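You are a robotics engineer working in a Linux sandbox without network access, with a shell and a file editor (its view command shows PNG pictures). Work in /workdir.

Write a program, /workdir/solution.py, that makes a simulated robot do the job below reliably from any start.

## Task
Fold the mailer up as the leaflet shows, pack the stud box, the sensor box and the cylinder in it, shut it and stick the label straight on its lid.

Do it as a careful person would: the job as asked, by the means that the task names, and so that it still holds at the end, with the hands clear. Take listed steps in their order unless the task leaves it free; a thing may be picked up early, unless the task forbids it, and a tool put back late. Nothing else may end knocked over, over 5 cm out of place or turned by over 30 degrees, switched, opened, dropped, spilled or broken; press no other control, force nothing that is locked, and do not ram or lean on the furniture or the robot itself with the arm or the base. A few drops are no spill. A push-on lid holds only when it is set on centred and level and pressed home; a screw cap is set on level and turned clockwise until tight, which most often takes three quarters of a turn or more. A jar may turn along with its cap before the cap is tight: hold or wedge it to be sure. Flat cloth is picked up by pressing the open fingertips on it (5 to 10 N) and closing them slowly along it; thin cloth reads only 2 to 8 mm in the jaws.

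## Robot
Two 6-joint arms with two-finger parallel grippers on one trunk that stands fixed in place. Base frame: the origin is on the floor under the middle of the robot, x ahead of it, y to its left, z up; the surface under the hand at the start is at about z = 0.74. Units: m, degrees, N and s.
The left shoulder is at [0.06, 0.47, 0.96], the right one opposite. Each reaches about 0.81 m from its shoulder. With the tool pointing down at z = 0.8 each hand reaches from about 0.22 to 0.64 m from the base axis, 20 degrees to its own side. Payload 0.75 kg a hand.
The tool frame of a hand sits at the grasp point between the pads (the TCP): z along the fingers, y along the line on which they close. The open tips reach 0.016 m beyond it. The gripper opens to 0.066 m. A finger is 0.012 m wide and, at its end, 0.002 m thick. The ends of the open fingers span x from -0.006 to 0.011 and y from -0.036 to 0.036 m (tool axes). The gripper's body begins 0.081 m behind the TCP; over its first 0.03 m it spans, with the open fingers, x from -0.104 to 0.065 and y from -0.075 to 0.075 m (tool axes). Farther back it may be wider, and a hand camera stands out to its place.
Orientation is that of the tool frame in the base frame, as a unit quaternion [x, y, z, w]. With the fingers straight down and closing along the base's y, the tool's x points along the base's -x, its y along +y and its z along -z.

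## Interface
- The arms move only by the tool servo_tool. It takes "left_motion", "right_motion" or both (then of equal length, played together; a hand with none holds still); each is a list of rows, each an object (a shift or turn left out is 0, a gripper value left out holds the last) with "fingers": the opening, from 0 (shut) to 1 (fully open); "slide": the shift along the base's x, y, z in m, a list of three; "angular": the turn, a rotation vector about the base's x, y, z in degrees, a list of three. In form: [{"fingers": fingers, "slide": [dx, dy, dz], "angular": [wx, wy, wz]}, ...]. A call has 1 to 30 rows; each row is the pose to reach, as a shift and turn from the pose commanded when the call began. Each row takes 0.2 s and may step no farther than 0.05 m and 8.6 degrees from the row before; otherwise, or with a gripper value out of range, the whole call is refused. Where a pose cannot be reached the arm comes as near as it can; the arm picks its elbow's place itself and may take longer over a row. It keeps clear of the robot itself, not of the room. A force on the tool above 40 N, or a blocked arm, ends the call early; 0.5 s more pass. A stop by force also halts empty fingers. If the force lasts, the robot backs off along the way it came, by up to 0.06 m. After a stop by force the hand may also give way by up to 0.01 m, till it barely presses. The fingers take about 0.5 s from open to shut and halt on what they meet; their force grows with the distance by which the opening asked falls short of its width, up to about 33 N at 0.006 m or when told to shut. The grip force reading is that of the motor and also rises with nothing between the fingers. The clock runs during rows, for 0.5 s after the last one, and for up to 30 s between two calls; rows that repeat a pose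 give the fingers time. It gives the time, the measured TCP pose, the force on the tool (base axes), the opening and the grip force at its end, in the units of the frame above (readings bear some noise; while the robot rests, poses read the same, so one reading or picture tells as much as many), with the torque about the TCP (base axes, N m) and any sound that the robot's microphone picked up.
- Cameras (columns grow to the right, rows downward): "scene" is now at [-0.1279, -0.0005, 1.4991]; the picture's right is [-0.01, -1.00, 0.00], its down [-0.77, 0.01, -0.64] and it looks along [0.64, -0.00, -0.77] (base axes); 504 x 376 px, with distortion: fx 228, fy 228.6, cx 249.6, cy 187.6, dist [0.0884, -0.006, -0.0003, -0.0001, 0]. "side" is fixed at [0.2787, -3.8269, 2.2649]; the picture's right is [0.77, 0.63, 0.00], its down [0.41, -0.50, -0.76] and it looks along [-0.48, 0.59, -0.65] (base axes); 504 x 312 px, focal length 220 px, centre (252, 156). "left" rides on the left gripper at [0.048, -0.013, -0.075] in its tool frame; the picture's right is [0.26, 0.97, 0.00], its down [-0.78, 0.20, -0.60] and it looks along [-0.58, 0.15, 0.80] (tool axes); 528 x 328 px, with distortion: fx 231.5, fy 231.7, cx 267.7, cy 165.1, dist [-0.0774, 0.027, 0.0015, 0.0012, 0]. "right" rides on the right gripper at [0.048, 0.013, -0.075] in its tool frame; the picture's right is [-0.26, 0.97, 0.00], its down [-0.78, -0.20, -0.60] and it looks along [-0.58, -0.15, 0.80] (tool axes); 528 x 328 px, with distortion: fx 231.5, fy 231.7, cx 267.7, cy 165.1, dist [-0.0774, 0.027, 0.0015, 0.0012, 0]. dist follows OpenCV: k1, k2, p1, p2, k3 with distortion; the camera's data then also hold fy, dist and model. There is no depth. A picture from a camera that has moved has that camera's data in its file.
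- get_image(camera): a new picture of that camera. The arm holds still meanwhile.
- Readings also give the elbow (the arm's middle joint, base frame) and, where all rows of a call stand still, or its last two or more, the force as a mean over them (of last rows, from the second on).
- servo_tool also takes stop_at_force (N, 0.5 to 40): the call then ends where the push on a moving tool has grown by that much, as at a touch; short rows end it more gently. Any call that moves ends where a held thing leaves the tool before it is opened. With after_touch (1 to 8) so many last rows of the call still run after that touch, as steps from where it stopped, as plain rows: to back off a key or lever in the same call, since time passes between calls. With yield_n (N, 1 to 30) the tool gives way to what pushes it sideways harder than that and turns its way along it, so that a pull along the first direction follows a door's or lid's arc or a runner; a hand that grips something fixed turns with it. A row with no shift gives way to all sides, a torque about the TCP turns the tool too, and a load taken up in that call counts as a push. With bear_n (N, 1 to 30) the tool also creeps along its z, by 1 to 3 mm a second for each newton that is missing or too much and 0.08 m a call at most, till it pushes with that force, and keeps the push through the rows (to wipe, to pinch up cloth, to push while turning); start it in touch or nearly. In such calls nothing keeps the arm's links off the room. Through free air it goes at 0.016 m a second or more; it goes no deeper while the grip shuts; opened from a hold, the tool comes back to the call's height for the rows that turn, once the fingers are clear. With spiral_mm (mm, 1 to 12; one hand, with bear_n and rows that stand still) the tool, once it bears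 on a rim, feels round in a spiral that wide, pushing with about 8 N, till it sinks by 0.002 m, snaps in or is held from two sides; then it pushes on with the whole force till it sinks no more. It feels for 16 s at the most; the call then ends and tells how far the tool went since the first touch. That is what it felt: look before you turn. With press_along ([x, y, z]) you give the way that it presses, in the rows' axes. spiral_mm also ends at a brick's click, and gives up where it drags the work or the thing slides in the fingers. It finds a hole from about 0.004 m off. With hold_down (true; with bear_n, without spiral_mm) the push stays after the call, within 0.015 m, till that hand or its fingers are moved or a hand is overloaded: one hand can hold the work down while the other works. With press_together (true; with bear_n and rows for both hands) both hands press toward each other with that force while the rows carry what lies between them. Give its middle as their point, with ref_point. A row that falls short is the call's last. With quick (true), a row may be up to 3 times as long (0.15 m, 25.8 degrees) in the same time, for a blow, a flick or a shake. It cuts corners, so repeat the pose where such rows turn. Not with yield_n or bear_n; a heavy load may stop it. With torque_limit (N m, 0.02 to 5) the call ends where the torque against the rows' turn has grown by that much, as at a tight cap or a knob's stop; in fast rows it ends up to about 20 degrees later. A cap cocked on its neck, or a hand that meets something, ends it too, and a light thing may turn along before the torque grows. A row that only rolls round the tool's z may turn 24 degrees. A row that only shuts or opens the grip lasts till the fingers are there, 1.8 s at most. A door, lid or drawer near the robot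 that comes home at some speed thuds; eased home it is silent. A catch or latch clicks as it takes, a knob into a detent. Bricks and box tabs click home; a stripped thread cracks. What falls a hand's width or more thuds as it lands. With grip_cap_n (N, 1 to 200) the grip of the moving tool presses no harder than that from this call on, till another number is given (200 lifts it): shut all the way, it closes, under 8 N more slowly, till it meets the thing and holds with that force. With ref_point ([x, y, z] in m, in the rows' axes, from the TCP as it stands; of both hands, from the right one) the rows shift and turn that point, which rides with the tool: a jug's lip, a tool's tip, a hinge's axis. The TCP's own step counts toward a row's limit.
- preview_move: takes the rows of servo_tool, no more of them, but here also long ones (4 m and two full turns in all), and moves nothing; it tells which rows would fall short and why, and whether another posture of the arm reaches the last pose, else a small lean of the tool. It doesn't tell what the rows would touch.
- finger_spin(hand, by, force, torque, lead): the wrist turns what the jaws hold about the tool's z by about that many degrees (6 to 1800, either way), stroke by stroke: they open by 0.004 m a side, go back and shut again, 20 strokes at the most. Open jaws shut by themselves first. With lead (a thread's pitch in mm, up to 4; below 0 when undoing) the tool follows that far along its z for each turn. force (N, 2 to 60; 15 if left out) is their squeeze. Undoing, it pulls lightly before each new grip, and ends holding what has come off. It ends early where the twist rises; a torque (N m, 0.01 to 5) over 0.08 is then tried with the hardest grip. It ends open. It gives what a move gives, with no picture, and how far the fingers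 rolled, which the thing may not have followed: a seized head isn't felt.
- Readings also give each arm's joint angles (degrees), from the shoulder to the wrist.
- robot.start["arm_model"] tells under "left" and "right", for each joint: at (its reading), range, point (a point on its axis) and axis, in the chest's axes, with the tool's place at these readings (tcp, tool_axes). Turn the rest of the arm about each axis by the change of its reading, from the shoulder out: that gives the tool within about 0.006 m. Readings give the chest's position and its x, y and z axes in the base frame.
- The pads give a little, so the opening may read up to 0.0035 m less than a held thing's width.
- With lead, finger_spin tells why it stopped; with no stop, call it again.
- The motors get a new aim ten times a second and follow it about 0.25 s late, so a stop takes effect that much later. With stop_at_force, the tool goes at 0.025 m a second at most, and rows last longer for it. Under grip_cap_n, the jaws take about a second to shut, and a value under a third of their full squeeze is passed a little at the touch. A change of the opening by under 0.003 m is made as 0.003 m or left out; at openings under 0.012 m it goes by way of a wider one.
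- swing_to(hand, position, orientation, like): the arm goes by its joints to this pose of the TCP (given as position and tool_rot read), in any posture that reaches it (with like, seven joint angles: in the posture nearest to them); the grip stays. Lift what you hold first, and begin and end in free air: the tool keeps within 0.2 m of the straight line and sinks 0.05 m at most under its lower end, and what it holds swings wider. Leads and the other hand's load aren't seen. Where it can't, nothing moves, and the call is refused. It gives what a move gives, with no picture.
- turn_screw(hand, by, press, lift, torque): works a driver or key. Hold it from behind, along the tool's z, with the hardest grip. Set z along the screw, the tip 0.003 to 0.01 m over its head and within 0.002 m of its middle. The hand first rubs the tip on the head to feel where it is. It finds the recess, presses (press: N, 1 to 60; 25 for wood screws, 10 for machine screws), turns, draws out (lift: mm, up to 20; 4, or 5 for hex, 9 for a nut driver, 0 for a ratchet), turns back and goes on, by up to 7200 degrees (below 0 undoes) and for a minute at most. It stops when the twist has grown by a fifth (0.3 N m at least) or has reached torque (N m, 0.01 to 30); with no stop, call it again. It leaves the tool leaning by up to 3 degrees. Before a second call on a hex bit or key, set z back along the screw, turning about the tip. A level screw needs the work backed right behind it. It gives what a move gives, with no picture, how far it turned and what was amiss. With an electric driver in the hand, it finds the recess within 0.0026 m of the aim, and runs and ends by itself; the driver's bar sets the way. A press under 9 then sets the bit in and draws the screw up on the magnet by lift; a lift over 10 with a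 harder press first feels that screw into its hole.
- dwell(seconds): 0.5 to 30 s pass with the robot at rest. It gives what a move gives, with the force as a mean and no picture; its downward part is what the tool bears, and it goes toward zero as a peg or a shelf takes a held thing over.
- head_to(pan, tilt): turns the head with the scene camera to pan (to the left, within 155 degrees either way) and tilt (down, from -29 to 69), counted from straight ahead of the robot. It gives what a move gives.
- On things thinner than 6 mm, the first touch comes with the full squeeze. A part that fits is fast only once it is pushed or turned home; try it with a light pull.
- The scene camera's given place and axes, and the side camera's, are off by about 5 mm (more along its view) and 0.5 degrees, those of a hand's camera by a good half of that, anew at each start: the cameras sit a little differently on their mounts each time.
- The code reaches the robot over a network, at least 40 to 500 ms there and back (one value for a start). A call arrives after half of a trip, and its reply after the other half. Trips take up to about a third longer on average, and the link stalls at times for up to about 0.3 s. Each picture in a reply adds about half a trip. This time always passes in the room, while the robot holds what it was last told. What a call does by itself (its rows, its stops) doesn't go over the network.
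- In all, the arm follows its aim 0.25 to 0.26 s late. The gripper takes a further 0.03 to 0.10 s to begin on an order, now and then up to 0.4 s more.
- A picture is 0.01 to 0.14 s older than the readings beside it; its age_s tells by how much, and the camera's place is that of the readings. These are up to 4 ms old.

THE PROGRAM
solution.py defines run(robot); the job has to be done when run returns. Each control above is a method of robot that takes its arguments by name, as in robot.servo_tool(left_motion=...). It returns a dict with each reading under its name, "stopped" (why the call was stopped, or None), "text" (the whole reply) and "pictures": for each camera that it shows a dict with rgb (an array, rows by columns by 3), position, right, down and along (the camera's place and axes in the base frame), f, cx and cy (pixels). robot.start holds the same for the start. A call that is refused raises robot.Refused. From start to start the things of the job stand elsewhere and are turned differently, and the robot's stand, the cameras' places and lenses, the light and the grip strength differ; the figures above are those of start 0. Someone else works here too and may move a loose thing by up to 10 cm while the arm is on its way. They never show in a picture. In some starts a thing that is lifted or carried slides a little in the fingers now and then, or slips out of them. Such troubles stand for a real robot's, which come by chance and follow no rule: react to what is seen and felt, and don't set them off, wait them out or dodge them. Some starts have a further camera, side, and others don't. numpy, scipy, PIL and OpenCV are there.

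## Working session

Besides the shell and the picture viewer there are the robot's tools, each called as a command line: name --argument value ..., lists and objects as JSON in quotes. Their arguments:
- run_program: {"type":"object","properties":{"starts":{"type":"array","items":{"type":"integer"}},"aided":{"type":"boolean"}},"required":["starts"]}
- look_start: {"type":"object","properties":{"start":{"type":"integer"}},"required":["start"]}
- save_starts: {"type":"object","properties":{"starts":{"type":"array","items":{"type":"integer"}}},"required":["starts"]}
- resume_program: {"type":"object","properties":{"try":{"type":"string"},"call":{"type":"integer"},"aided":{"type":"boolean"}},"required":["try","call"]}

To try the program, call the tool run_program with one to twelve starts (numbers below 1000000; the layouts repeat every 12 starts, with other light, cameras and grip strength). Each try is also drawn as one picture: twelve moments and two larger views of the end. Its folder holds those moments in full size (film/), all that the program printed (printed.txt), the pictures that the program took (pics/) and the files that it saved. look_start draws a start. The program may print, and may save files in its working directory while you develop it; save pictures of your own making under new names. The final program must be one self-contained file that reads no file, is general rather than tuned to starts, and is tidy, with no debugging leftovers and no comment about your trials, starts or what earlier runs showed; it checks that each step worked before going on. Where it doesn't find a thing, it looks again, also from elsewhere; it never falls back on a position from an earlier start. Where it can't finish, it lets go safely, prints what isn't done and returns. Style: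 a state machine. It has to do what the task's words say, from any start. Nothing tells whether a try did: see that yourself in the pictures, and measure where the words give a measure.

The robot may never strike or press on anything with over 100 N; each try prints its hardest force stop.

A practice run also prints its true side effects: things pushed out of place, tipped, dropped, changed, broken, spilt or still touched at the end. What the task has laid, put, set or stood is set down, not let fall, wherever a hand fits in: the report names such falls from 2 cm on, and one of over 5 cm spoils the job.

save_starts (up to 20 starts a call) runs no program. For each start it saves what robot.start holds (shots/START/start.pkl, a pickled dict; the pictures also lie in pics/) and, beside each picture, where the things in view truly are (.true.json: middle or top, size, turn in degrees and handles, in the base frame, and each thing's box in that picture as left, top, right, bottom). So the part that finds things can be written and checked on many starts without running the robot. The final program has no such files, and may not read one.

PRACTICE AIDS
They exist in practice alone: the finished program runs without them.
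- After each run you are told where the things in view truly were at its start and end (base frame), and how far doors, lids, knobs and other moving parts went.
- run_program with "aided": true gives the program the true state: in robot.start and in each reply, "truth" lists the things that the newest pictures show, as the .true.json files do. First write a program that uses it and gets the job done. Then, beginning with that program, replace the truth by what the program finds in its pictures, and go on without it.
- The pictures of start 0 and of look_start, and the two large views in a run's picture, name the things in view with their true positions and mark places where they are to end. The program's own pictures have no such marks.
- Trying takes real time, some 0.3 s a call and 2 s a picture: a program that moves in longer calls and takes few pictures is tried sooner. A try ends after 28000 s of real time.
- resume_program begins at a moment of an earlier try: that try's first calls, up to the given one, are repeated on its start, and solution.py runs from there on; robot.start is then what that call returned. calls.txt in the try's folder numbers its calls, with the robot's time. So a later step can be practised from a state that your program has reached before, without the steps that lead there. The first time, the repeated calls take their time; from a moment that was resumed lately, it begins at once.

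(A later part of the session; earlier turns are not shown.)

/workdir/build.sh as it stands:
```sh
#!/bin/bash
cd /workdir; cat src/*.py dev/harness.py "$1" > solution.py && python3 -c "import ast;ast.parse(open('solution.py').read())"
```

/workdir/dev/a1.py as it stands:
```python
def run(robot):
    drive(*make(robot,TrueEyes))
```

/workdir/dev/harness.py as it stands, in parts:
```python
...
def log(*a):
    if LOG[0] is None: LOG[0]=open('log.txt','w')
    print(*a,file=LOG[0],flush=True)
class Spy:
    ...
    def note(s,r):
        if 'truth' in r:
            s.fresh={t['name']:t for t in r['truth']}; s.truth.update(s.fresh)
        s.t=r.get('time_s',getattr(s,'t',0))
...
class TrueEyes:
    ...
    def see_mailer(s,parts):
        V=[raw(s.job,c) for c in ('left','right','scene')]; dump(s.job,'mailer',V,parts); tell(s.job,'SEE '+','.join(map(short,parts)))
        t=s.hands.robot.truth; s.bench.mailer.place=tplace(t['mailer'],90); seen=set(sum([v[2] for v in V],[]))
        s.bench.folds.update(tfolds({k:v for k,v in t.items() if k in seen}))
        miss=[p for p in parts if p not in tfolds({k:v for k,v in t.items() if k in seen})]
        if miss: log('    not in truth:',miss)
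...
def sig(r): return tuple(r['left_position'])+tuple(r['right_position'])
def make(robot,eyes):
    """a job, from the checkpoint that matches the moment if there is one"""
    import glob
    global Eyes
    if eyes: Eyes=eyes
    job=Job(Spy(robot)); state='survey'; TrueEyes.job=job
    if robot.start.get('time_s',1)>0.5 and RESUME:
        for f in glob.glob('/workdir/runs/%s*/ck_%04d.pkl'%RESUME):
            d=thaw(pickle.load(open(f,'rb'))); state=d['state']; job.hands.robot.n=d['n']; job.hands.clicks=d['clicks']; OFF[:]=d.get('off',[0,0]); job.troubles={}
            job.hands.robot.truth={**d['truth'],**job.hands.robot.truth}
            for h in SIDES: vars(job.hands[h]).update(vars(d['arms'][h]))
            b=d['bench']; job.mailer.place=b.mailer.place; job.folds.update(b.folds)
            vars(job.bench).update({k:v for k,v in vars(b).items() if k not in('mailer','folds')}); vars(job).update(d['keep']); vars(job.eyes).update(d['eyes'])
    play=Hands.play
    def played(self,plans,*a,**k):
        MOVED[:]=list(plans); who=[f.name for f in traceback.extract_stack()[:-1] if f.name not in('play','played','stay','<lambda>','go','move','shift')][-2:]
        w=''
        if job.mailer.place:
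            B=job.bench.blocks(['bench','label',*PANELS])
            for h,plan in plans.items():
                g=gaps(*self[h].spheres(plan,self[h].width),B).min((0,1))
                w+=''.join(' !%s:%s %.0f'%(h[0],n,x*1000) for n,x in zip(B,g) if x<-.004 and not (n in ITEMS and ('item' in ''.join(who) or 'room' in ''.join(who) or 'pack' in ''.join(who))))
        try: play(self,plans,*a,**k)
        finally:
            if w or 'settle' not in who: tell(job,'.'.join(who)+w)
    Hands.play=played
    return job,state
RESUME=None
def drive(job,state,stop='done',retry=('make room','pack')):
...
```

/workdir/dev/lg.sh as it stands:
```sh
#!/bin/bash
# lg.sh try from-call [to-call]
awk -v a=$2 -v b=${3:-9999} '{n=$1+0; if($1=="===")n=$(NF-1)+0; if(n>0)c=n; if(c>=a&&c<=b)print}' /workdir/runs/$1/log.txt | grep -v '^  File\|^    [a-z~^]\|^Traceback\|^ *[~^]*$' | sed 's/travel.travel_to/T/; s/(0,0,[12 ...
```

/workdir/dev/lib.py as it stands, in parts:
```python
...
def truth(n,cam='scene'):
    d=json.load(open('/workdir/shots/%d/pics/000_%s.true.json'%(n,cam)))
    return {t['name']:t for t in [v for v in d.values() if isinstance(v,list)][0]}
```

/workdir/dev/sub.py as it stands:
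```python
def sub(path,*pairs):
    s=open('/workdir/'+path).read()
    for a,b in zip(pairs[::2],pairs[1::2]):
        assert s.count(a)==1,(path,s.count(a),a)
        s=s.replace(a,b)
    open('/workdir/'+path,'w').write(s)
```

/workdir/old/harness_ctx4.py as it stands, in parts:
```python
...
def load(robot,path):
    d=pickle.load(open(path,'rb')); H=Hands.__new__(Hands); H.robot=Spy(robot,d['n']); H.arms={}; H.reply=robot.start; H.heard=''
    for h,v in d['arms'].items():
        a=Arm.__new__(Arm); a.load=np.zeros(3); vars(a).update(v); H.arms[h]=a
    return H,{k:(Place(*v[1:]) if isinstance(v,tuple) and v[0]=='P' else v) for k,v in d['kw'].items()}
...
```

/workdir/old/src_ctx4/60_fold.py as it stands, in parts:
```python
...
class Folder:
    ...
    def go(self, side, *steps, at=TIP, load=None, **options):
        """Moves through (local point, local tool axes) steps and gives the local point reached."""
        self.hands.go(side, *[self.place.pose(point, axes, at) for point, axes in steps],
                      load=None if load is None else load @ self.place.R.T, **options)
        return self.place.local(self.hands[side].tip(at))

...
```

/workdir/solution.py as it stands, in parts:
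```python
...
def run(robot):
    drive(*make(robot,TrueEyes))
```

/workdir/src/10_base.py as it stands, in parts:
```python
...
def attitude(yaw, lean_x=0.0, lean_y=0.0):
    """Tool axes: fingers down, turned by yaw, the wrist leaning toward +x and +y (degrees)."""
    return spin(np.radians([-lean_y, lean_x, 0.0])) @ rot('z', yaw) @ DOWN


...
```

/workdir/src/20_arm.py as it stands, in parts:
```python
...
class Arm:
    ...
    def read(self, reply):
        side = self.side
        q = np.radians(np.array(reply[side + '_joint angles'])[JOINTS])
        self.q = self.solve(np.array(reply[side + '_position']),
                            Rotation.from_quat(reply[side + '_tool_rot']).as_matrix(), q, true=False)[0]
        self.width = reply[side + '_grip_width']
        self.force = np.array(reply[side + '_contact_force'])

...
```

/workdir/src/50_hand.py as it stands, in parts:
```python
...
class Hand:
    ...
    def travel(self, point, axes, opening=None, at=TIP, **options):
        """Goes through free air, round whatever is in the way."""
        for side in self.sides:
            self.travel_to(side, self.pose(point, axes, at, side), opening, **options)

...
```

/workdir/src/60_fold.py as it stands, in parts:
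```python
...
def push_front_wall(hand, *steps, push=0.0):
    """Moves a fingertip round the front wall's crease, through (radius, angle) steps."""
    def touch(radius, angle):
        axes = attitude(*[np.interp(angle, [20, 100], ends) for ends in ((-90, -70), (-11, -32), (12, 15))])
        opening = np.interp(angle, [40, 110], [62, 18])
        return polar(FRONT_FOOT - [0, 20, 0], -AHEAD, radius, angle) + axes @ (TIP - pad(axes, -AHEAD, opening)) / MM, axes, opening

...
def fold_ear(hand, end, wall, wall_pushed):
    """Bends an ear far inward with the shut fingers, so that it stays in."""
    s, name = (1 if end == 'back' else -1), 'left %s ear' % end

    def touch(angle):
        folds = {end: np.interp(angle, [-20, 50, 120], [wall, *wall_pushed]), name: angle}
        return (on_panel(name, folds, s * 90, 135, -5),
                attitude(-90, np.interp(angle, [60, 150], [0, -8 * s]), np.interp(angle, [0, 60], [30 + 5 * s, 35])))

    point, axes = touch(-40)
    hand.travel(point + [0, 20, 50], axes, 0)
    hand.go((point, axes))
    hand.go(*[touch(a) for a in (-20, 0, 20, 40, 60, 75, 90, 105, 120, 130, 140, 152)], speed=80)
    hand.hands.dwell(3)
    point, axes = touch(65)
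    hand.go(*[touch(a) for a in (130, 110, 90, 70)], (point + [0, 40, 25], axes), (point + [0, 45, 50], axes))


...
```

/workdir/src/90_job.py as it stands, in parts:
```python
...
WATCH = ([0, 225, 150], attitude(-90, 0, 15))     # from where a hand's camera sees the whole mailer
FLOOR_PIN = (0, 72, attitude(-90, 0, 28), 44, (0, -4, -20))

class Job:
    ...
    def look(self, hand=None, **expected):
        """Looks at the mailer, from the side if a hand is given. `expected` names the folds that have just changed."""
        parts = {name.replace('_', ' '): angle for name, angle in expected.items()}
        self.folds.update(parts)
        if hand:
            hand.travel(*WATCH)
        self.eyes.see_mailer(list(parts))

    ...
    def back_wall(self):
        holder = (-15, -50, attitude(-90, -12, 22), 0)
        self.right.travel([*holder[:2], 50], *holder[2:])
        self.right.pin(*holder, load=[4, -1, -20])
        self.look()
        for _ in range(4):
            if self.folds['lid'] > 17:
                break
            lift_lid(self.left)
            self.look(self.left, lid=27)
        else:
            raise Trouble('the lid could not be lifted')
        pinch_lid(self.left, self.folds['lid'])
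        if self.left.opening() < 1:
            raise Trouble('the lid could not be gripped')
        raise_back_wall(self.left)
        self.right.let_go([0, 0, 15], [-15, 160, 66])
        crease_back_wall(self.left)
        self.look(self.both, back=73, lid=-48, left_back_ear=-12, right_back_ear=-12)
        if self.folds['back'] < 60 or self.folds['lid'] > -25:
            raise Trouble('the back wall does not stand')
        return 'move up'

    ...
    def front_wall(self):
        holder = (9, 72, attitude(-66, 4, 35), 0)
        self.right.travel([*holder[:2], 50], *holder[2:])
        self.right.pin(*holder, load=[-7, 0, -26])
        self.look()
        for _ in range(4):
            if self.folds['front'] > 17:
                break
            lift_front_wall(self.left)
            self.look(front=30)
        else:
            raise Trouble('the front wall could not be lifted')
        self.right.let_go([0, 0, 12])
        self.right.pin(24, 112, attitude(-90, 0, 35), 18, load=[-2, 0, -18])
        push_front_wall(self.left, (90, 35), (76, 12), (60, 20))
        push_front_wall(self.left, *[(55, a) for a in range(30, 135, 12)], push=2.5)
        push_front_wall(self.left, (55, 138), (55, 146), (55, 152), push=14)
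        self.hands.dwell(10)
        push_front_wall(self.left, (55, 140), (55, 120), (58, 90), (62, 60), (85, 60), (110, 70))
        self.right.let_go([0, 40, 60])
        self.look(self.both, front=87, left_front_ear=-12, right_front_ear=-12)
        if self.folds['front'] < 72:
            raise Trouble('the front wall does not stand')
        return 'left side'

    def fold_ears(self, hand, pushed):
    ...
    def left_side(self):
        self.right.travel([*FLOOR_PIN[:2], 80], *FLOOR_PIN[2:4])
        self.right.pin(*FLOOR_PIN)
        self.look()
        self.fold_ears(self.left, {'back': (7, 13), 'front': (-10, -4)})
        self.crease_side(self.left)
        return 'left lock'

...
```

run_program --starts '[2,4,8,9]' --aided true

```text
start 2: the program ran to its end; ended at 494 s after 238 calls; force stops 0; side effects: spares box is still touched; picture: runs/074_start2/film.png
truly, at the start (base frame, m): mailer middle [0.291, 0.009, 0.741], turned -95.0 degrees; stud box middle [0.233, 0.347, 0.749], turned -79.0 degrees; mailer inside top [0.295, 0.008, 0.743], turned -95.0 degrees; sensor box middle [0.373, 0.317, 0.748], turned -90.0 degrees; cylinder middle [0.52, 0.319, 0.748], turned 50.0 degrees; label middle [0.449, -0.286, 0.815], turned -99.0 degrees; mailer back wall middle [0.379, 0.0, 0.741], turned to -0.0 degrees (shut 90.0, open 0.0); mailer right outer wall middle [0.279, -0.121, 0.741], turned to -0.0 degrees (shut 90.0, open 0.0); mailer front wall middle [0.204, 0.017, 0.741], turned to 0.0 degrees (shut 90.0, open 0.0); mailer right back ear middle [0.366, -0.119, 0.741], turned to 0.0 degrees (shut 90.0, open 0.0); mailer right wall top middle [0.276, -0.155, 0.741], turned to 0.0 degrees (shut 90.0, open 0.0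); mailer right inner wall middle [0.272, -0.189, 0.741], turned to 0.0 degrees (shut 90.0, open 0.0); mailer left outer wall middle [0.303, 0.138, 0.741], turned to -0.0 degrees (shut 90.0, open 0.0); mailer lid middle [0.465, -0.008, 0.741], turned to -0.0 degrees (shut 90.0, open 0.0); mailer left back ear middle [0.389, 0.12, 0.741], turned to 0.0 degrees (shut 90.0, open 0.0); mailer left front ear middle [0.216, 0.136, 0.741], turned to -0.0 degrees (shut 90.0, open 0.0)
truly, at the end (base frame, m): mailer middle [0.433, 0.049, 0.741], turned -102.0 degrees; stud box middle [0.286, 0.401, 0.749], turned -78.0 degrees; mailer inside top [0.437, 0.048, 0.743], turned -102.0 degrees; sensor box middle [0.381, 0.401, 0.748], turned -90.0 degrees; cylinder middle [0.562, 0.321, 0.748], turned 50.0 degrees; label middle [0.449, -0.286, 0.815], turned -99.0 degrees; mailer left inner wall middle [0.476, 0.24, 0.754], turned to 23.2 degrees (shut 90.0, open 0.0); mailer left wall top middle [0.469, 0.209, 0.742], turned to 1.1 degrees (shut 90.0, open 0.0); mailer right outer wall middle [0.405, -0.078, 0.742], turned to 0.7 degrees (shut 90.0, open 0.0); mailer left outer wall middle [0.461, 0.175, 0.742], turned to -0.0 degrees (shut 90.0, open 0.0); mailer right back ear middle [0.476, -0.084, 0.769], turned to -4.3 degrees (shut 90.0, open 0.0); mailer right front ear middle [0.337, -0.051, 0.769], turned to -23.3 degrees (shut 90.0, open 0.0); mailer left front ear middle [0.407, 0.175, 0.773], turned to 23.6 degrees (shut 90.0, open 0.0); mailer front wall middle [0.372, 0.062, 0.772], turned to 78.0 degrees (shut 90.0, open 0.0); mailer right wall top middle [0.398, -0.112, 0.742], turned to 0.6 degrees (shut 90.0, open 0.0); mailer left back ear middle [0.499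, 0.135, 0.779], turned to 82.0 degrees (shut 90.0, open 0.0)
truly, parts that move: mailer back wall turns from 90 (shut) to 0 (open) degrees: -0 at the start, -0 to 133.3 on the way, 67.4 at the end; mailer right outer wall turns from 90 (shut) to 0 (open) degrees: -0 at the start, -0.2 to 2.2 on the way, 0.7 at the end; mailer front wall turns from 90 (shut) to 0 (open) degrees: 0 at the start, 0 to 153.6 on the way, 78 at the end; mailer right back ear turns from 90 (shut) to 0 (open) degrees: 0 at the start, -16.7 to 0.1 on the way, -4.3 at the end; mailer right wall top turns from 90 (shut) to 0 (open) degrees: 0 at the start, 0 to 0.7 on the way, 0.6 at the end; mailer right inner wall turns from 90 (shut) to 0 (open) degrees: 0 at the start, 0 to 0 on the way, -0 at the end; mailer left outer wall turns from 90 (shut) to 0 (open) degrees: -0 at the start, -6.1 to 7.4 on the way, -0 at the end; mailer lid turns from 90 (shut) to 0 (open) degrees: -0 at the start, -79.6 to 76.3 on the way, -43.1 at the end
move up@149 front wall@149 left side@189 FAIL@235 Trouble('the left inner wall could not be gripped') t=492 real=768

start 4: the program ran to its end; ended at 341 s after 211 calls; force stops 0; side effects: spares box is still touched; picture: runs/074_start4/film.png
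truly, at the start (base frame, m): mailer middle [0.293, 0.146, 0.741], turned -59.0 degrees; stud box middle [0.257, 0.369, 0.749], turned -54.0 degrees; mailer inside top [0.296, 0.148, 0.743], turned -59.0 degrees; sensor box middle [0.321, 0.484, 0.748], turned 52.0 degrees; cylinder middle [0.541, 0.376, 0.748], turned -81.0 degrees; label middle [0.262, -0.262, 0.815], turned -103.0 degrees; mailer right front ear middle [0.28, -0.001, 0.741], turned to -0.0 degrees (shut 90.0, open 0.0); mailer right outer wall middle [0.359, 0.034, 0.741], turned to -0.0 degrees (shut 90.0, open 0.0); mailer right wall top middle [0.377, 0.004, 0.741], turned to 0.0 degrees (shut 90.0, open 0.0); mailer front wall middle [0.217, 0.101, 0.741], turned to 0.0 degrees (shut 90.0, open 0.0); mailer right inner wall middle [0.395, -0.025, 0.741], turned to 0.0 degrees (shut 90.0, open 0.0); mailer right back ear middle [0.428, 0.087, 0.741], turned to 0.0 degrees (shut 90.0, open 0.0); mailer back wall middle [0.368, 0.191, 0.741], turned to -0.0 degrees (shut 90.0, open 0.0); mailer left outer wall middle [0.226, 0.258, 0.741], turned to -0.0 degrees (shut 90.0, open 0.0); mailer right lid wing middle [0.499, 0.141, 0.741], turned to 0.0 degrees (shut 90.0, open 0.0); mailer left lid wing middle [0.386, 0.33, 0.741], turned to 0.0 degrees (shut 90.0, open 0.0)
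truly, at the end (base frame, m): mailer middle [0.439, 0.049, 0.741], turned -110.0 degrees; stud box middle [0.436, 0.419, 0.749], turned -53.0 degrees; mailer inside top [0.442, 0.047, 0.743], turned -110.0 degrees; sensor box middle [0.321, 0.484, 0.748], turned 52.0 degrees; cylinder middle [0.541, 0.376, 0.748], turned -81.0 degrees; label middle [0.262, -0.262, 0.815], turned -103.0 degrees; mailer right outer wall middle [0.393, -0.073, 0.742], turned to 0.5 degrees (shut 90.0, open 0.0); mailer right back ear middle [0.463, -0.087, 0.769], turned to -15.6 degrees (shut 90.0, open 0.0); mailer right front ear middle [0.33, -0.036, 0.77], turned to -24.6 degrees (shut 90.0, open 0.0); mailer right wall top middle [0.381, -0.106, 0.742], turned to 0.3 degrees (shut 90.0, open 0.0); mailer front wall middle [0.381, 0.07, 0.772], turned to 80.6 degrees (shut 90.0, open 0.0); mailer back wall middle [0.499, 0.026, 0.772], turned to 76.1 degrees (shut 90.0, open 0.0); mailer right inner wall middle [0.369, -0.138, 0.742], turned to -0.0 degrees (shut 90.0, open 0.0); mailer right lid wing middle [0.514, -0.097, 0.826], turned to -1.4 degrees (shut 90.0, open 0.0); mailer lid middle [0.552, 0.006, 0.826], turned to -50.7 degrees (shut 90.0, open 0.0); mailer left inner wall middle [0.508, 0.235, 0.743], turned to 0.9 degrees (shut 90.0, open 0.0)
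truly, parts that move: mailer right front ear turns from 90 (shut) to 0 (open) degrees: -0 at the start, -52.1 to -0 on the way, -24.6 at the end; mailer right outer wall turns from 90 (shut) to 0 (open) degrees: -0 at the start, -0 to 2.4 on the way, 0.5 at the end; mailer right wall top turns from 90 (shut) to 0 (open) degrees: 0 at the start, 0 to 0.4 on the way, 0.3 at the end; mailer front wall turns from 90 (shut) to 0 (open) degrees: 0 at the start, 0 to 154.7 on the way, 80.6 at the end; mailer right inner wall turns from 90 (shut) to 0 (open) degrees: 0 at the start, 0 to 0 on the way, -0 at the end; mailer right back ear turns from 90 (shut) to 0 (open) degrees: 0 at the start, -42.2 to 0 on the way, -15.6 at the end; mailer back wall turns from 90 (shut) to 0 (open) degrees: -0 at the start, -0 to 132.6 on the way, 76.1 at the end; mailer left outer wall turns from 90 (shut) to 0 (open) degrees: -0 at the start, -7.1 to 0.1 on the way, 0 at the end
move up@122 front wall@122 left side@165 FAIL@208 Trouble('the left front ear does not stay in') t=340 real=580

start 8: the program ran to its end; ended at 342 s after 206 calls; force stops 0; side effects: spares box is still touched; picture: runs/074_start8/film.png
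truly, at the start (base frame, m): mailer middle [0.322, 0.077, 0.741], turned -45.0 degrees; stud box middle [0.286, 0.408, 0.749], turned -96.0 degrees; mailer inside top [0.324, 0.079, 0.743], turned -45.0 degrees; sensor box middle [0.374, 0.439, 0.748], turned 115.0 degrees; cylinder middle [0.496, 0.471, 0.748], turned -9.0 degrees; label middle [0.491, -0.303, 0.815], turned -74.0 degrees; mailer front wall middle [0.26, 0.014, 0.741], turned to 0.0 degrees (shut 90.0, open 0.0); mailer right front ear middle [0.346, -0.069, 0.741], turned to -0.0 degrees (shut 90.0, open 0.0); mailer right outer wall middle [0.414, -0.015, 0.741], turned to -0.0 degrees (shut 90.0, open 0.0); mailer right wall top middle [0.439, -0.039, 0.741], turned to 0.0 degrees (shut 90.0, open 0.0); mailer back wall middle [0.384, 0.139, 0.741], turned to -0.0 degrees (shut 90.0, open 0.0); mailer left outer wall middle [0.229, 0.168, 0.741], turned to -0.0 degrees (shut 90.0, open 0.0); mailer right back ear middle [0.468, 0.054, 0.741], turned to 0.0 degrees (shut 90.0, open 0.0); mailer right inner wall middle [0.463, -0.063, 0.741], turned to 0.0 degrees (shut 90.0, open 0.0); mailer left back ear middle [0.297, 0.223, 0.741], turned to 0.0 degrees (shut 90.0, open 0.0); mailer left lid wing middle [0.366, 0.278, 0.741], turned to 0.0 degrees (shut 90.0, open 0.0)
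truly, at the end (base frame, m): mailer middle [0.422, 0.058, 0.741], turned -97.0 degrees; stud box middle [0.286, 0.408, 0.749], turned -96.0 degrees; mailer inside top [0.426, 0.057, 0.743], turned -97.0 degrees; sensor box middle [0.374, 0.439, 0.748], turned 115.0 degrees; cylinder middle [0.496, 0.471, 0.748], turned -9.0 degrees; label middle [0.491, -0.303, 0.815], turned -74.0 degrees; mailer left inner wall middle [0.446, 0.254, 0.752], turned to 21.1 degrees (shut 90.0, open 0.0); mailer left wall top middle [0.442, 0.222, 0.742], turned to -0.9 degrees (shut 90.0, open 0.0); mailer right outer wall middle [0.407, -0.071, 0.742], turned to 0.7 degrees (shut 90.0, open 0.0); mailer left outer wall middle [0.438, 0.187, 0.742], turned to 0.1 degrees (shut 90.0, open 0.0); mailer right front ear middle [0.337, -0.051, 0.769], turned to -20.4 degrees (shut 90.0, open 0.0); mailer right back ear middle [0.478, -0.07, 0.768], turned to -6.8 degrees (shut 90.0, open 0.0); mailer right wall top middle [0.403, -0.106, 0.742], turned to 0.6 degrees (shut 90.0, open 0.0); mailer front wall middle [0.36, 0.066, 0.772], turned to 78.0 degrees (shut 90.0, open 0.0); mailer left back ear middle [0.479, 0.151, 0.779], turned to 80.7 degrees (shut 90.0, open 0.0); mailer left front ear middle [0.396, 0.158, 0.776], turned to 86.6 degrees (shut 90.0, open 0.0)
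truly, parts that move: mailer front wall turns from 90 (shut) to 0 (open) degrees: 0 at the start, 0 to 152.5 on the way, 78 at the end; mailer right front ear turns from 90 (shut) to 0 (open) degrees: -0 at the start, -44.1 to 0.2 on the way, -20.4 at the end; mailer right outer wall turns from 90 (shut) to 0 (open) degrees: -0 at the start, -0.5 to 0.8 on the way, 0.7 at the end; mailer right wall top turns from 90 (shut) to 0 (open) degrees: 0 at the start, 0 to 0.7 on the way, 0.6 at the end; mailer back wall turns from 90 (shut) to 0 (open) degrees: -0 at the start, -0 to 131.2 on the way, 67.8 at the end; mailer left outer wall turns from 90 (shut) to 0 (open) degrees: -0 at the start, -0 to 10.5 on the way, 0.1 at the end; mailer right back ear turns from 90 (shut) to 0 (open) degrees: 0 at the start, -19.6 to 0.1 on the way, -6.8 at the end; mailer right inner wall turns from 90 (shut) to 0 (open) degrees: 0 at the start, 0 to 0 on the way, 0 at the end
move up@117 front wall@117 left side@158 FAIL@203 Trouble('the left inner wall could not be gripped') t=342 real=598

start 9: the program ran to its end; ended at 418 s after 236 calls; force stops 0; side effects: spares box is still touched; picture: runs/074_start9/film.png
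truly, at the start (base frame, m): mailer middle [0.34, 0.113, 0.741], turned -105.0 degrees; stud box middle [0.487, 0.424, 0.749], turned -35.0 degrees; mailer inside top [0.343, 0.112, 0.743], turned -105.0 degrees; sensor box middle [0.281, 0.397, 0.748], turned -134.0 degrees; cylinder middle [0.52, 0.246, 0.748], turned -135.0 degrees; label middle [0.311, -0.325, 0.815], turned -88.0 degrees; mailer left inner wall middle [0.392, 0.305, 0.741], turned to 0.0 degrees (shut 90.0, open 0.0); mailer left wall top middle [0.383, 0.272, 0.741], turned to 0.0 degrees (shut 90.0, open 0.0); mailer left outer wall middle [0.374, 0.238, 0.741], turned to -0.0 degrees (shut 90.0, open 0.0); mailer left front ear middle [0.288, 0.252, 0.741], turned to -0.0 degrees (shut 90.0, open 0.0); mailer left back ear middle [0.455, 0.206, 0.741], turned to 0.0 degrees (shut 90.0, open 0.0); mailer right wall top middle [0.296, -0.046, 0.741], turned to 0.0 degrees (shut 90.0, open 0.0); mailer right outer wall middle [0.305, -0.012, 0.741], turned to -0.0 degrees (shut 90.0, open 0.0); mailer right inner wall middle [0.287, -0.079, 0.741], turned to 0.0 degrees (shut 90.0, open 0.0); mailer right front ear middle [0.224, 0.02, 0.741], turned to -0.0 degrees (shut 90.0, open 0.0); mailer right back ear middle [0.392, -0.025, 0.741], turned to 0.0 degrees (shut 90.0, open 0.0)
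truly, at the end (base frame, m): mailer middle [0.426, 0.05, 0.741], turned -97.0 degrees; stud box middle [0.487, 0.424, 0.749], turned -35.0 degrees; mailer inside top [0.43, 0.05, 0.743], turned -97.0 degrees; sensor box middle [0.281, 0.397, 0.748], turned -134.0 degrees; label middle [0.311, -0.325, 0.815], turned -88.0 degrees; mailer left inner wall middle [0.451, 0.246, 0.751], turned to 19.2 degrees (shut 90.0, open 0.0); mailer left wall top middle [0.447, 0.214, 0.742], turned to -1.5 degrees (shut 90.0, open 0.0); mailer right outer wall middle [0.41, -0.079, 0.742], turned to 0.7 degrees (shut 90.0, open 0.0); mailer left outer wall middle [0.442, 0.179, 0.742], turned to 0.1 degrees (shut 90.0, open 0.0); mailer right front ear middle [0.342, -0.059, 0.769], turned to -15.8 degrees (shut 90.0, open 0.0); mailer right back ear middle [0.482, -0.077, 0.768], turned to -10.9 degrees (shut 90.0, open 0.0); mailer right wall top middle [0.406, -0.113, 0.742], turned to 0.6 degrees (shut 90.0, open 0.0); mailer front wall middle [0.363, 0.058, 0.772], turned to 75.4 degrees (shut 90.0, open 0.0); mailer left back ear middle [0.482, 0.143, 0.778], turned to 80.9 degrees (shut 90.0, open 0.0); mailer back wall middle [0.493, 0.042, 0.771], turned to 70.2 degrees (shut 90.0, open 0.0); mailer left front ear middle [0.399, 0.15, 0.777], turned to 89.3 degrees (shut 90.0, open 0.0)
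truly, parts that move: mailer left inner wall turns from 90 (shut) to 0 (open) degrees: 0 at the start, 0 to 25.8 on the way, 19.2 at the end; mailer left wall top turns from 90 (shut) to 0 (open) degrees: 0 at the start, -1.5 to 1.2 on the way, -1.5 at the end; mailer left outer wall turns from 90 (shut) to 0 (open) degrees: -0 at the start, -0 to 2.4 on the way, 0.1 at the end; mailer left front ear turns from 90 (shut) to 0 (open) degrees: -0 at the start, -34.7 to 155.5 on the way, 89.3 at the end; mailer left back ear turns from 90 (shut) to 0 (open) degrees: 0 at the start, -28.9 to 142 on the way, 80.9 at the end; mailer right wall top turns from 90 (shut) to 0 (open) degrees: 0 at the start, 0 to 0.7 on the way, 0.6 at the end; mailer right outer wall turns from 90 (shut) to 0 (open) degrees: -0 at the start, -0 to 0.8 on the way, 0.7 at the end; mailer right inner wall turns from 90 (shut) to 0 (open) degrees: 0 at the start, 0 to 0 on the way, 0 at the end
move up@133 front wall@133 left side@188 FAIL@233 Trouble('the left inner wall could not be gripped') t=416 real=691
```

```bash
cd /workdir; dev/lg.sh 074_start8 128 | grep -v " T m.*)  |"; echo; dev/lg.sh 074_start4 122 | grep -v " T m.*)  |" | grep -v "lift_edge m  |" | head -48
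```

```text
128 T m  | l(-106,-52,52)e(-1,1,-2)f(-3,6,2)w42
129 lift_front_wall.lift_edge m  | l(-107,-53,12)e(-2,-1,-1)f(0,-1,2)w42
131 lift_front_wall.lift_edge m  | l(-104,-52,5)e(1,0,2)f(2,-0,14)w42
132 lift_front_wall.lift_edge m  | l(-96,-51,6)e(2,1,2)f(-16,6,7)w44
133 lift_front_wall.lift_edge m(1,0,1,a0,t0)  | l(-95,-50,7)e(2,3,-3)f(-13,2,-4)w44
134 lift_front_wall.lift_edge m(3,0,1,a-2,t0) fr=85 | l(-38,-49,69)e(3,4,3)f(-8,8,13)w42
135 front_wall.lift_front_wall m(3,0,1,a-2,t0) fr=41 | l(-91,-52,72)e(3,0,-2)f(1,1,-3)w42
138 SEE fr m(3,0,1,a-2,t0)  | l(-91,-52,72)e(3,0,-2)f(1,1,-3)w42
139 let_go.relax m  | r(12,-69,12)e(1,2,4)f(-1,-1,-1)w0
140 front_wall.let_go m  | r(11,-71,20)e(1,0,1)f(4,5,-3)w0
141 front_wall.pin m  | r(28,-109,18)e(4,4,6)f(0,1,2)w18
145 front_wall.pin m  | r(26,-112,8)e(2,-0,4)f(-3,-3,4)w18
146 pin.press m  | r(26,-112,8)e(2,0,4)f(1,-1,16)w18
147 push_front_wall.sweep m  | l(-82,-70,27)e(1,1,-0)f(-4,6,0)w62
148 push_front_wall.sweep m fr=128 | l(-17,-67,48)e(0,2,-1)f(-6,6,4)w18
149 push_front_wall.sweep m(10,-3,1,a-2,t0) fr=143 Lfe=-10 Rfe=-11 | l(0,-69,39)e(1,-0,8)f(-17,12,22)w18
151 push_front_wall.sweep m(10,-3,1,a-2,t0) fr=90 Lfe=-20 Rfe=-20 | l(-75,-66,111)e(-0,1,-1)f(3,-4,-2)w43
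152 let_go.relax m(10,-3,2,a-2,t0)  | r(31,-116,9)e(1,-0,2)f(1,1,-2)w18
153 front_wall.let_go m(10,-3,2,a-2,t0)  | r(30,-156,68)e(-0,-1,0)f(4,4,-3)w18
158 SEE fr,Lfe,Rfe m(10,-3,2,a-2,t0)  | r(0,-226,151)e(0,-1,1)f(5,2,-1)w18
=== left side call 158 t=268
159 T m  | r(2,-71,82)e(2,1,2)f(-2,-5,1)w44
160 left_side.pin m  | r(1,-70,17)e(1,2,5)f(-0,0,2)w44
164 left_side.pin m(1,1,1,a0,t0)  | r(-1,-72,7)e(-0,0,3)f(-4,-4,4)w44
165 pin.press m(2,2,1,a0,t0)  | r(0,-70,7)e(0,2,3)f(0,-4,22)w44
168 SEE  m(2,2,1,a0,t0)  | r(0,-70,7)e(0,2,3)f(0,-4,22)w44
169 T m  | l(96,144,75)e(1,2,1)f(-6,1,1)w0
170 fold_ears.fold_ear m ba=64 | l(97,125,25)e(2,2,1)f(-6,3,2)w0
171 fold_ears.fold_ear m ba=68 Lbe=141 | l(36,63,36)e(-1,1,-1)f(-4,3,3)w0
173 fold_ears.fold_ear m Lbe=81 | l(29,163,90)e(0,2,-1)f(-2,-0,-3)w0
174 T m  | l(-0,227,149)e(-0,2,-1)f(5,-2,-2)w0
177 SEE Lbe,ba m  | l(-0,227,149)e(-0,2,-1)f(5,-2,-2)w0
178 T m  | l(-86,144,85)e(-0,1,0)f(5,-2,-2)w0
179 fold_ears.fold_ear m  | l(-87,123,35)e(-1,1,0)f(-3,2,2)w0
180 fold_ears.fold_ear m(4,-2,1,a-3,t0) fr=78 Lfe=152 | l(-35,65,36)e(0,3,0)f(-4,3,0)w0
182 fold_ears.fold_ear m(4,-2,1,a-3,t0) Lfe=87 | l(-26,161,89)e(2,-1,-1)f(1,0,-3)w0
186 SEE Lfe,fr m(4,-2,1,a-3,t0)  | l(-0,227,149)e(-0,2,-1)f(-1,-0,-3)w0
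187 T m  | l(1,216,54)e(1,1,-0)f(-4,2,2)w42
188 lift_inner_wall.lift_edge m  | l(0,215,14)e(0,-0,1)f(1,-0,2)w42
189 lift_inner_wall.lift_edge m  | l(-1,216,3)e(-1,1,-1)f(-1,0,6)w42
190 lift_inner_wall.lift_edge m  | l(-1,210,4)e(-1,1,-0)f(-6,11,7)w44
191 lift_inner_wall.lift_edge m(1,0,1,a0,t0)  | l(1,209,7)e(1,3,-2)f(1,12,-3)w44
192 lift_inner_wall.lift_edge m Li=59 Lo=10 Lt=14 | l(-3,154,59)e(-3,3,-7)f(-6,5,2)w42
193 crease_side.lift_inner_wall m(1,0,1,a0,t0) Li=27 Lo=0 Lt=0 | l(0,203,67)e(0,0,-2)f(4,-2,-2)w42
194 T m  | l(-1,226,149)e(-1,1,-1)f(-1,-1,-3)w42
197 SEE Lt,Li m  | l(-1,226,149)e(-1,1,-1)f(-1,-1,-3)w42
198 T m  | l(-9,215,77)e(1,2,-1)f(0,-1,2)w42
202 crease_side.pinch_inner_wall m Li=21 | l(-1,190,28)e(-1,0,-0)f(-4,1,2)w42
203 pinch_inner_wall.sweep m  | l(-1,183,31)e(-1,1,-2)f(-1,1,-3)w0
<run_path>.Trouble: the left inner wall could not be gripped

122 SEE  m(-7,-0,2,a1,t0)  | r(2,-225,151)e(2,0,1)f(5,4,-2)w0
=== move up call 122 t=204
=== front wall call 122 t=204
123 T m  | r(9,-70,52)e(0,2,2)f(-4,-3,2)w0
124 front_wall.pin m  | r(10,-70,14)e(1,2,2)f(-3,-3,2)w0
128 front_wall.pin m  | r(11,-71,8)e(2,1,4)f(-3,-2,2)w0
129 pin.press m(-1,0,1,a0,t0)  | r(10,-71,5)e(1,1,1)f(6,-1,22)w0
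132 SEE  m(-1,0,1,a0,t0)  | r(10,-71,5)e(1,1,1)f(6,-1,22)w0
133 T m  | l(-105,-52,55)e(-0,1,1)f(-2,6,1)w42
141 lift_front_wall.lift_edge m(3,-0,1,a-1,t0) fr=87 | l(-35,-49,71)e(6,4,6)f(-7,9,16)w42
142 front_wall.lift_front_wall m(3,-0,1,a-1,t0) fr=42 | l(-93,-52,72)e(0,1,-2)f(1,-1,-2)w42
145 SEE fr m(3,-0,1,a-1,t0)  | l(-93,-52,72)e(0,1,-2)f(1,-1,-2)w42
146 let_go.relax m  | r(9,-70,7)e(-0,0,2)f(-0,-0,1)w0
147 front_wall.let_go m  | r(9,-71,18)e(-1,-0,1)f(3,3,-3)w0
148 front_wall.pin m  | r(26,-112,17)e(2,0,5)f(-2,-2,2)w18
152 front_wall.pin m(0,1,1,a0,t0)  | r(24,-111,7)e(0,1,3)f(-4,-4,3)w18
153 pin.press m(0,1,1,a0,t0)  | r(24,-111,6)e(0,1,2)f(-0,-3,16)w18
154 push_front_wall.sweep m(0,1,1,a0,t0)  | l(-81,-69,28)e(2,2,1)f(-3,5,0)w62
155 push_front_wall.sweep m(1,1,1,a-1,t0) fr=125 | l(-19,-67,50)e(-2,1,0)f(-6,4,4)w19
156 push_front_wall.sweep m(8,-1,1,a-2,t0) fr=143 Lfe=-10 Rfe=-11 | l(-3,-68,40)e(-2,-0,9)f(-16,14,24)w18
158 push_front_wall.sweep m(8,0,2,a-2,t0) fr=91 Lfe=-25 Rfe=-25 | l(-74,-65,110)e(1,2,-2)f(2,-6,-2)w43
159 let_go.relax m(8,0,2,a-2,t0)  | r(29,-112,8)e(1,1,2)f(-1,-0,-1)w18
160 front_wall.let_go m(8,0,2,a-2,t0)  | r(28,-154,66)e(0,-0,-0)f(4,3,-3)w18
165 SEE fr,Lfe,Rfe m(8,0,2,a-2,t0)  | r(-3,-222,151)e(-3,3,1)f(2,2,-2)w18
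=== left side call 165 t=276
166 T m  | r(-0,-71,81)e(-0,1,1)f(-4,-5,2)w44
167 left_side.pin m  | r(-0,-71,12)e(-0,1,0)f(-1,-1,3)w44
168 left_side.pin m  | r(1,-72,6)e(1,0,2)f(0,0,2)w44
169 pin.press m  | r(2,-72,5)e(2,-0,1)f(3,0,20)w44
172 SEE  m  | r(2,-72,5)e(2,-0,1)f(3,0,20)w44
173 T m  | l(94,144,76)e(0,1,-1)f(-5,1,0)w0
174 fold_ears.fold_ear m ba=73 Lbe=-18 Lw=-10 | l(97,128,29)e(4,6,2)f(-6,7,4)w0
175 fold_ears.fold_ear m Lbe=139 Lw=-1 | l(33,64,36)e(-1,2,0)f(-4,3,3)w0
177 fold_ears.fold_ear m Lbe=80 | l(27,163,87)e(1,2,-1)f(1,-1,-2)w0
178 T m li=-51 | l(-1,226,150)e(-1,1,-0)f(2,-1,-2)w0
181 SEE Lbe,ba m  | l(-1,226,150)e(-1,1,-0)f(2,-1,-2)w0
182 T m  | l(-85,143,88)e(0,1,2)f(1,-0,2)w0
183 fold_ears.fold_ear m  | l(-85,124,36)e(-0,1,0)f(-3,2,2)w0
184 fold_ears.fold_ear m(22,-10,4,a-8,t2) ba=76 fr=103 Lfe=33 Lo=-6 Lt=4 Rbe=-16 Ro=2 | l(-25,85,33)e(9,23,-3)f(-9,30,10)w0
186 fold_ears.fold_ear m(21,-8,1,a-9,t0) fr=92 Lfe=8 Lt=1 Ro=0 | l(-27,163,88)e(-0,1,-1)f(1,-0,-3)w0
190 SEE Lfe,fr m(21,-8,1,a-9,t0)  | l(-1,228,150)e(-1,3,-0)f(1,-0,-3)w0
191 T m(-0,1,1,a0,t0) Lo=0 | l(-85,144,87)e(0,1,1)f(1,0,2)w0
192 fold_ears.fold_ear m(-0,1,1,a0,t0)  | l(-85,124,37)e(0,2,1)f(-4,1,2)w0
193 fold_ears.fold_ear m(17,-4,4,a-9,t2) fr=102 Lfe=37 Lo=-7 Lt=4 | l(-17,107,34)e(18,45,-2)f(-3,25,5)w0
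195 fold_ears.fold_ear m(13,-0,1,a-9,t0) fr=92 Lfe=13 Lo=0 Lt=1 | l(-26,163,88)e(1,2,-1)f(0,0,-3)w0
199 SEE Lfe,fr m(13,-0,1,a-9,t0)  | l(-0,225,147)e(-0,-0,-3)f(-0,-0,-4)w0
200 T m  | l(-85,142,87)e(-0,-1,1)f(2,-0,2)w0
201 fold_ears.fold_ear m  | l(-86,124,35)e(-1,1,-0)f(-1,0,1)w0
```

```bash
cd /workdir; python3 - <<'EOF'
exec(open('/workdir/dev/sub.py').read())
sub('src/60_fold.py',"""    point, axes = touch(-40)
    hand.travel(point + [0, 20, 50], axes, 0)
    hand.go((point, axes))
""","""    point, axes = touch(-42)
    hand.travel(point + [0, 35, 30], axes, 0)
    hand.go((point + [0, 22, 0], axes), (point, axes))
""")
sub('src/90_job.py',"FLOOR_PIN = (0, 72, attitude(-90, 0, 28), 44, (0, -4, -20))","FLOOR_PIN = (-10, 52, attitude(-90, 0, 28), 54, (0, -4, -20))       # the near finger also backs the front wall",
"self.right.travel([*FLOOR_PIN[:2], 80], *FLOOR_PIN[2:4])","self.right.travel([FLOOR_PIN[0], FLOOR_PIN[1] + 20, 85], *FLOOR_PIN[2:4])",
"""        self.look()
        self.fold_ears(self.left, {'back': (7, 13), 'front': (-10, -4)})""","""        self.look(front=82)
        self.fold_ears(self.left, {'back': (7, 13), 'front': (-3, -2)})""",
"push_front_wall(self.left, (55, 138), (55, 146), (55, 152), push=14)","push_front_wall(self.left, (55, 138), (55, 146), (55, 151), push=11)")
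sub('dev/harness.py',"s.fresh={t['name']:t for t in r['truth']}; s.truth.update(s.fresh)","s.fresh={t['name']:dict(t,n=s.n) for t in r['truth']}; s.truth.update(s.fresh)",
"seen=set(sum([v[2] for v in V],[]))","seen={k for k,v in t.items() if v.get('n',0)>=s.hands.robot.n-5}")
EOF
python3 dev/dry.py s; ./build.sh dev/a1.py
```

```text
['left_side', 'left_lock', 'right_side', 'right_lock'] t=284
   dry.left_lock right joint1 n=9 min 4
   left_lock.grip right joint1 n=6 min 4
   lift_inner_wall.lift_edge right feeder n=6 min 4
   crease_side.pinch_inner_wall right feeder n=2 min 4
```

```bash
cd /workdir; python3 - <<'EOF'
exec(open('/workdir/dev/sub.py').read())
sub('dev/harness.py',"""        for f in glob.glob('/workdir/runs/%s*/ck_%04d.pkl'%RESUME):
            d=thaw""","""        fs=['/workdir/runs/%s/ck_%04d.pkl'%r for r in RESUME]
        for f in [min(fs,key=lambda f:np.abs(np.subtract(pickle.load(open(f,'rb'))['sig'],sig(robot.start))).sum())]:
            log('resumed',f); d=thaw""")
EOF
cat > dev/r.sh <<'EOF'
#!/bin/bash
# r.sh "drive args" try:call ...   builds solution.py for resuming
cd /workdir; A=$1; shift; echo -n "RESUME=[" > dev/a0.py; for r in "$@"; do echo -n "('${r%:*}',${r#*:})," >> dev/a0.py; done; echo "]" >> dev/a0.py
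echo -e "def run(robot):\n    drive(*make(robot,${EYES:-TrueEyes})$A)" >> dev/a0.py; ./build.sh dev/a0.py
EOF
chmod +x dev/r.sh; dev/r.sh "" 074_start4:165 074_start8:158
```

```text
(no output)
```

resume_program --try "074_start4" --call 165 --aided true

```text
start 4: the program ran to its end; ended at 385 s after 69 calls; force stops 0; side effects: spares box right back ear is still touched; spares box left side is still touched; spares box front is still touched; picture: runs/075_start4/film.png
truly, at the start (base frame, m): mailer middle [0.293, 0.146, 0.741], turned -59.0 degrees; stud box middle [0.257, 0.369, 0.749], turned -54.0 degrees; mailer inside top [0.296, 0.148, 0.743], turned -59.0 degrees; sensor box middle [0.321, 0.484, 0.748], turned 52.0 degrees; cylinder middle [0.541, 0.376, 0.748], turned -81.0 degrees; label middle [0.262, -0.262, 0.815], turned -103.0 degrees; mailer right front ear middle [0.28, -0.001, 0.741], turned to -0.0 degrees (shut 90.0, open 0.0); mailer right outer wall middle [0.359, 0.034, 0.741], turned to -0.0 degrees (shut 90.0, open 0.0); mailer right wall top middle [0.377, 0.004, 0.741], turned to 0.0 degrees (shut 90.0, open 0.0); mailer front wall middle [0.217, 0.101, 0.741], turned to 0.0 degrees (shut 90.0, open 0.0); mailer right inner wall middle [0.395, -0.025, 0.741], turned to 0.0 degrees (shut 90.0, open 0.0); mailer right back ear middle [0.428, 0.087, 0.741], turned to 0.0 degrees (shut 90.0, open 0.0); mailer back wall middle [0.368, 0.191, 0.741], turned to -0.0 degrees (shut 90.0, open 0.0); mailer left outer wall middle [0.226, 0.258, 0.741], turned to -0.0 degrees (shut 90.0, open 0.0); mailer right lid wing middle [0.499, 0.141, 0.741], turned to 0.0 degrees (shut 90.0, open 0.0); mailer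 left lid wing middle [0.386, 0.33, 0.741], turned to 0.0 degrees (shut 90.0, open 0.0)
truly, at the end (base frame, m): mailer middle [0.304, 0.01, 0.743], turned -53.0 degrees; stud box middle [0.436, 0.419, 0.749], turned -53.0 degrees; sensor box middle [0.321, 0.484, 0.748], turned 52.0 degrees; cylinder middle [0.541, 0.376, 0.748], turned -81.0 degrees; label middle [0.262, -0.262, 0.815], turned -103.0 degrees; mailer right back ear middle [0.439, -0.03, 0.763], turned to 39.5 degrees (shut 90.0, open 0.0); mailer left front ear middle [0.209, 0.06, 0.783], turned to 84.2 degrees (shut 90.0, open 0.0); mailer front wall middle [0.25, -0.031, 0.774], turned to 65.2 degrees (shut 90.0, open 0.0); mailer right lid wing middle [0.509, 0.028, 0.75], turned to 0.0 degrees (shut 90.0, open 0.0); mailer left outer wall middle [0.232, 0.106, 0.767], turned to 48.7 degrees (shut 90.0, open 0.0); mailer right outer wall middle [0.383, -0.093, 0.744], turned to 1.2 degrees (shut 90.0, open 0.0); mailer left wall top middle [0.22, 0.123, 0.794], turned to 26.0 degrees (shut 90.0, open 0.0); mailer right wall top middle [0.404, -0.121, 0.745], turned to -1.3 degrees (shut 90.0, open 0.0); mailer left inner wall middle [0.22, 0.125, 0.828], turned to 15.1 degrees (shut 90.0, open 0.0); mailer back wall middle [0.374, 0.063, 0.748], turned to 14.2 degrees (shut 90.0, open 0.0); mailer right inner wall middle [0.425, -0.148, 0.744], turned to -1.3 degrees (shut 90.0, open 0.0)
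truly, parts that move: mailer right front ear turns from 90 (shut) to 0 (open) degrees: -0 at the start, -52.1 to -0 on the way, -24.6 at the end; mailer right outer wall turns from 90 (shut) to 0 (open) degrees: -0 at the start, -0.3 to 2.1 on the way, 1.2 at the end; mailer right wall top turns from 90 (shut) to 0 (open) degrees: 0 at the start, -3 to 0.4 on the way, -1.3 at the end; mailer front wall turns from 90 (shut) to 0 (open) degrees: 0 at the start, 0 to 154.7 on the way, 65.2 at the end; mailer right inner wall turns from 90 (shut) to 0 (open) degrees: 0 at the start, -2.3 to 0 on the way, -1.3 at the end; mailer right back ear turns from 90 (shut) to 0 (open) degrees: 0 at the start, -42.2 to 39.5 on the way, 39.5 at the end; mailer back wall turns from 90 (shut) to 0 (open) degrees: -0 at the start, -0 to 132.6 on the way, 14.2 at the end; mailer left outer wall turns from 90 (shut) to 0 (open) degrees: -0 at the start, -0 to 89.9 on the way, 48.7 at the end
left side@165 left lock@216 FAIL@231 Trouble('a move was cut short (out of reach)') t=385 real=194
```

```bash
cd /workdir; W=200 dev/lg.sh 075_start4 165 | grep -v " T m.*)  |" | grep -v "lift_edge m  |"
```

```text
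=== left side call 165 t=0
166 T m ba=76 fr=91 Lbe=-19 Lfe=-25 li=-48 Rbe=-19 Rfe=-25 | r(-10,-70,86)e(0,2,1)f(-3,-5,1)w54
167 left_side.pin m(-1,-0,1,a0,t0) fr=85 | r(-10,-51,12)e(-0,1,-0)f(-4,-5,2)w54
168 left_side.pin m(-1,-0,1,a0,t0)  | r(-10,-52,6)e(0,0,2)f(-2,-3,2)w54
169 pin.press m(-1,-0,1,a0,t0)  | r(-10,-51,5)e(0,1,1)f(-1,-5,16)w54
172 SEE fr m(-1,-0,1,a0,t0)  | r(-10,-51,5)e(0,1,1)f(-1,-5,16)w54
173 T m  | l(95,157,56)e(0,1,-0)f(-5,0,2)w0
174 fold_ears.fold_ear m(0,0,1,a-1,t0) Lw=-4 | l(99,131,25)e(4,9,-2)f(-5,8,2)w0
175 fold_ears.fold_ear m(0,0,1,a-1,t0) ba=74 Lbe=139 Lw=-1 | l(33,63,35)e(-1,1,-1)f(-4,4,2)w0
177 fold_ears.fold_ear m(0,0,1,a-1,t0) Lbe=79 | l(24,164,86)e(-2,3,-3)f(-0,-0,-3)w0
181 SEE Lbe,ba m(0,0,1,a-1,t0)  | l(0,226,150)e(0,1,0)f(4,-1,-3)w0
182 T m  | l(-90,157,64)e(0,1,2)f(2,0,2)w0
183 fold_ears.fold_ear m  | l(-91,123,32)e(-1,2,0)f(-3,2,2)w0
184 fold_ears.fold_ear m(-0,1,1,a0,t0) fr=80 Lfe=148 | l(-37,64,38)e(0,2,0)f(-3,3,1)w0
186 fold_ears.fold_ear m(-0,1,1,a1,t0) Lfe=84 | l(-26,163,89)e(1,1,0)f(2,-1,-3)w0
190 SEE Lfe,fr m(-0,1,1,a1,t0)  | l(-1,228,149)e(-1,3,-1)f(-0,-0,-4)w0
191 T m  | l(-0,218,54)e(-0,2,0)f(1,-1,2)w42
197 lift_inner_wall.lift_edge m Li=56 Lo=12 Lt=15 | l(-4,151,59)e(-4,2,-7)f(-6,5,2)w43
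198 crease_side.lift_inner_wall m Li=25 Lo=0 Lt=2 | l(-1,203,67)e(-0,-0,-2)f(4,-2,-3)w42
199 T m  | l(-0,226,149)e(0,1,-1)f(0,-0,-3)w42
202 SEE Lt,Li m  | l(-0,226,149)e(0,1,-1)f(0,-0,-3)w42
203 T m  | l(-10,221,69)e(1,0,-0)f(1,1,2)w57
204 crease_side.pinch_inner_wall m  | l(-2,197,21)e(-2,-0,0)f(-3,2,3)w57
205 pinch_inner_wall.sweep m(-0,1,1,a-1,t0) Li=48 Lo=4 Lt=11 | l(-1,183,33)e(-1,0,-1)f(1,-0,-2)w3
206 crease_side.crease_side_wall m(-1,1,2,a0,t0) Lbe=89 Lfe=89 Li=6 Lo=87 Lt=-1 | l(-2,102,102)e(-2,3,-3)f(-4,6,-3)w3
207 crease_side_wall.grip m(-1,1,2,a0,t0)  | l(-2,101,102)e(-1,3,-3)f(-3,5,-3)w3
208 crease_side.crease_side_wall m(-1,1,1,a0,t0) Li=9 Lo=90 | l(-3,100,59)e(-3,2,-4)f(-0,1,5)w3
209 crease_side_wall.grip m(-1,1,1,a0,t0)  | l(-3,100,58)e(-3,2,-5)f(-2,2,6)w2
210 crease_side.crease_side_wall m(-0,1,1,a-1,t0) Lbe=79 Lfe=84 Li=4 Lo=50 Lt=28 | l(-1,141,52)e(-1,2,3)f(2,-0,2)w2
211 crease_side_wall.grip m(-0,1,1,a-1,t0) Li=15 Lo=43 | l(-1,141,52)e(-0,2,3)f(2,-0,0)w44
212 crease_side_wall.back_off m(-0,1,1,a-1,t0)  | l(-19,156,130)e(-1,2,-1)f(1,-0,-3)w44
216 SEE Lo,Lt,Li m(-0,1,1,a-1,t0)  | l(-0,226,149)e(-0,1,-1)f(-5,1,-1)w44
=== left lock call 216 t=364
217 let_go.relax m(-0,1,1,a0,t0)  | r(-9,-51,5)e(-0,1,0)f(1,-0,4)w54
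218 left_lock.let_go m(-1,-0,1,a0,t0)  | r(-8,-72,85)e(0,0,0)f(3,5,-2)w54
221 SEE ba m(-1,-0,1,a0,t0)  | r(-8,-72,85)e(0,0,0)f(3,5,-2)w54
222 T m  | r(70,-138,91)e(-1,-2,1)f(3,1,1)w34
224 drive.left_lock m(-85,-69,34,a46,t35) ba=59 li=-33 Rbe=-3 | r(63,-79,19)e(2,1,4)f(-5,-5,6)w34
225 left_lock.grip m(-77,-39,47,a39,t53) ba=61 li=-12 Rbe=26 Ri=-2 Rt=-3 | r(65,-75,23)e(5,5,8)f(-0,-0,7)w10
226 drive.left_lock m(-80,-41,43,a39,t48) li=-17 Rbe=38 | r(61,-74,31)e(5,6,15)f(4,1,4)w10
229 SEE ba m(-80,-41,43,a39,t48)  | r(61,-74,31)e(5,6,15)f(4,1,4)w10
230 T !l:deck -45 m(-23,-2,10,a2,t9) ba=21 fr=62 Ro=2 | l(-97,51,84)e(-2,1,-1)f(4,6,-0)w0
   [231] left hand out of reach, approached as far as the arm can: row 2 (row 2: the arm would meet the robot's body; short by 0.005 m and 0.0 degrees)
231 left_lock.nudge_front_wall !l:deck -44 m(-23,-2,3,a1,t2) ba=14 fr=65 Lo=49 | l(-93,48,59)e(0,-0,-0)f(-0,0,5)w0
<run_path>.Trouble: a move was cut short (out of reach)
```

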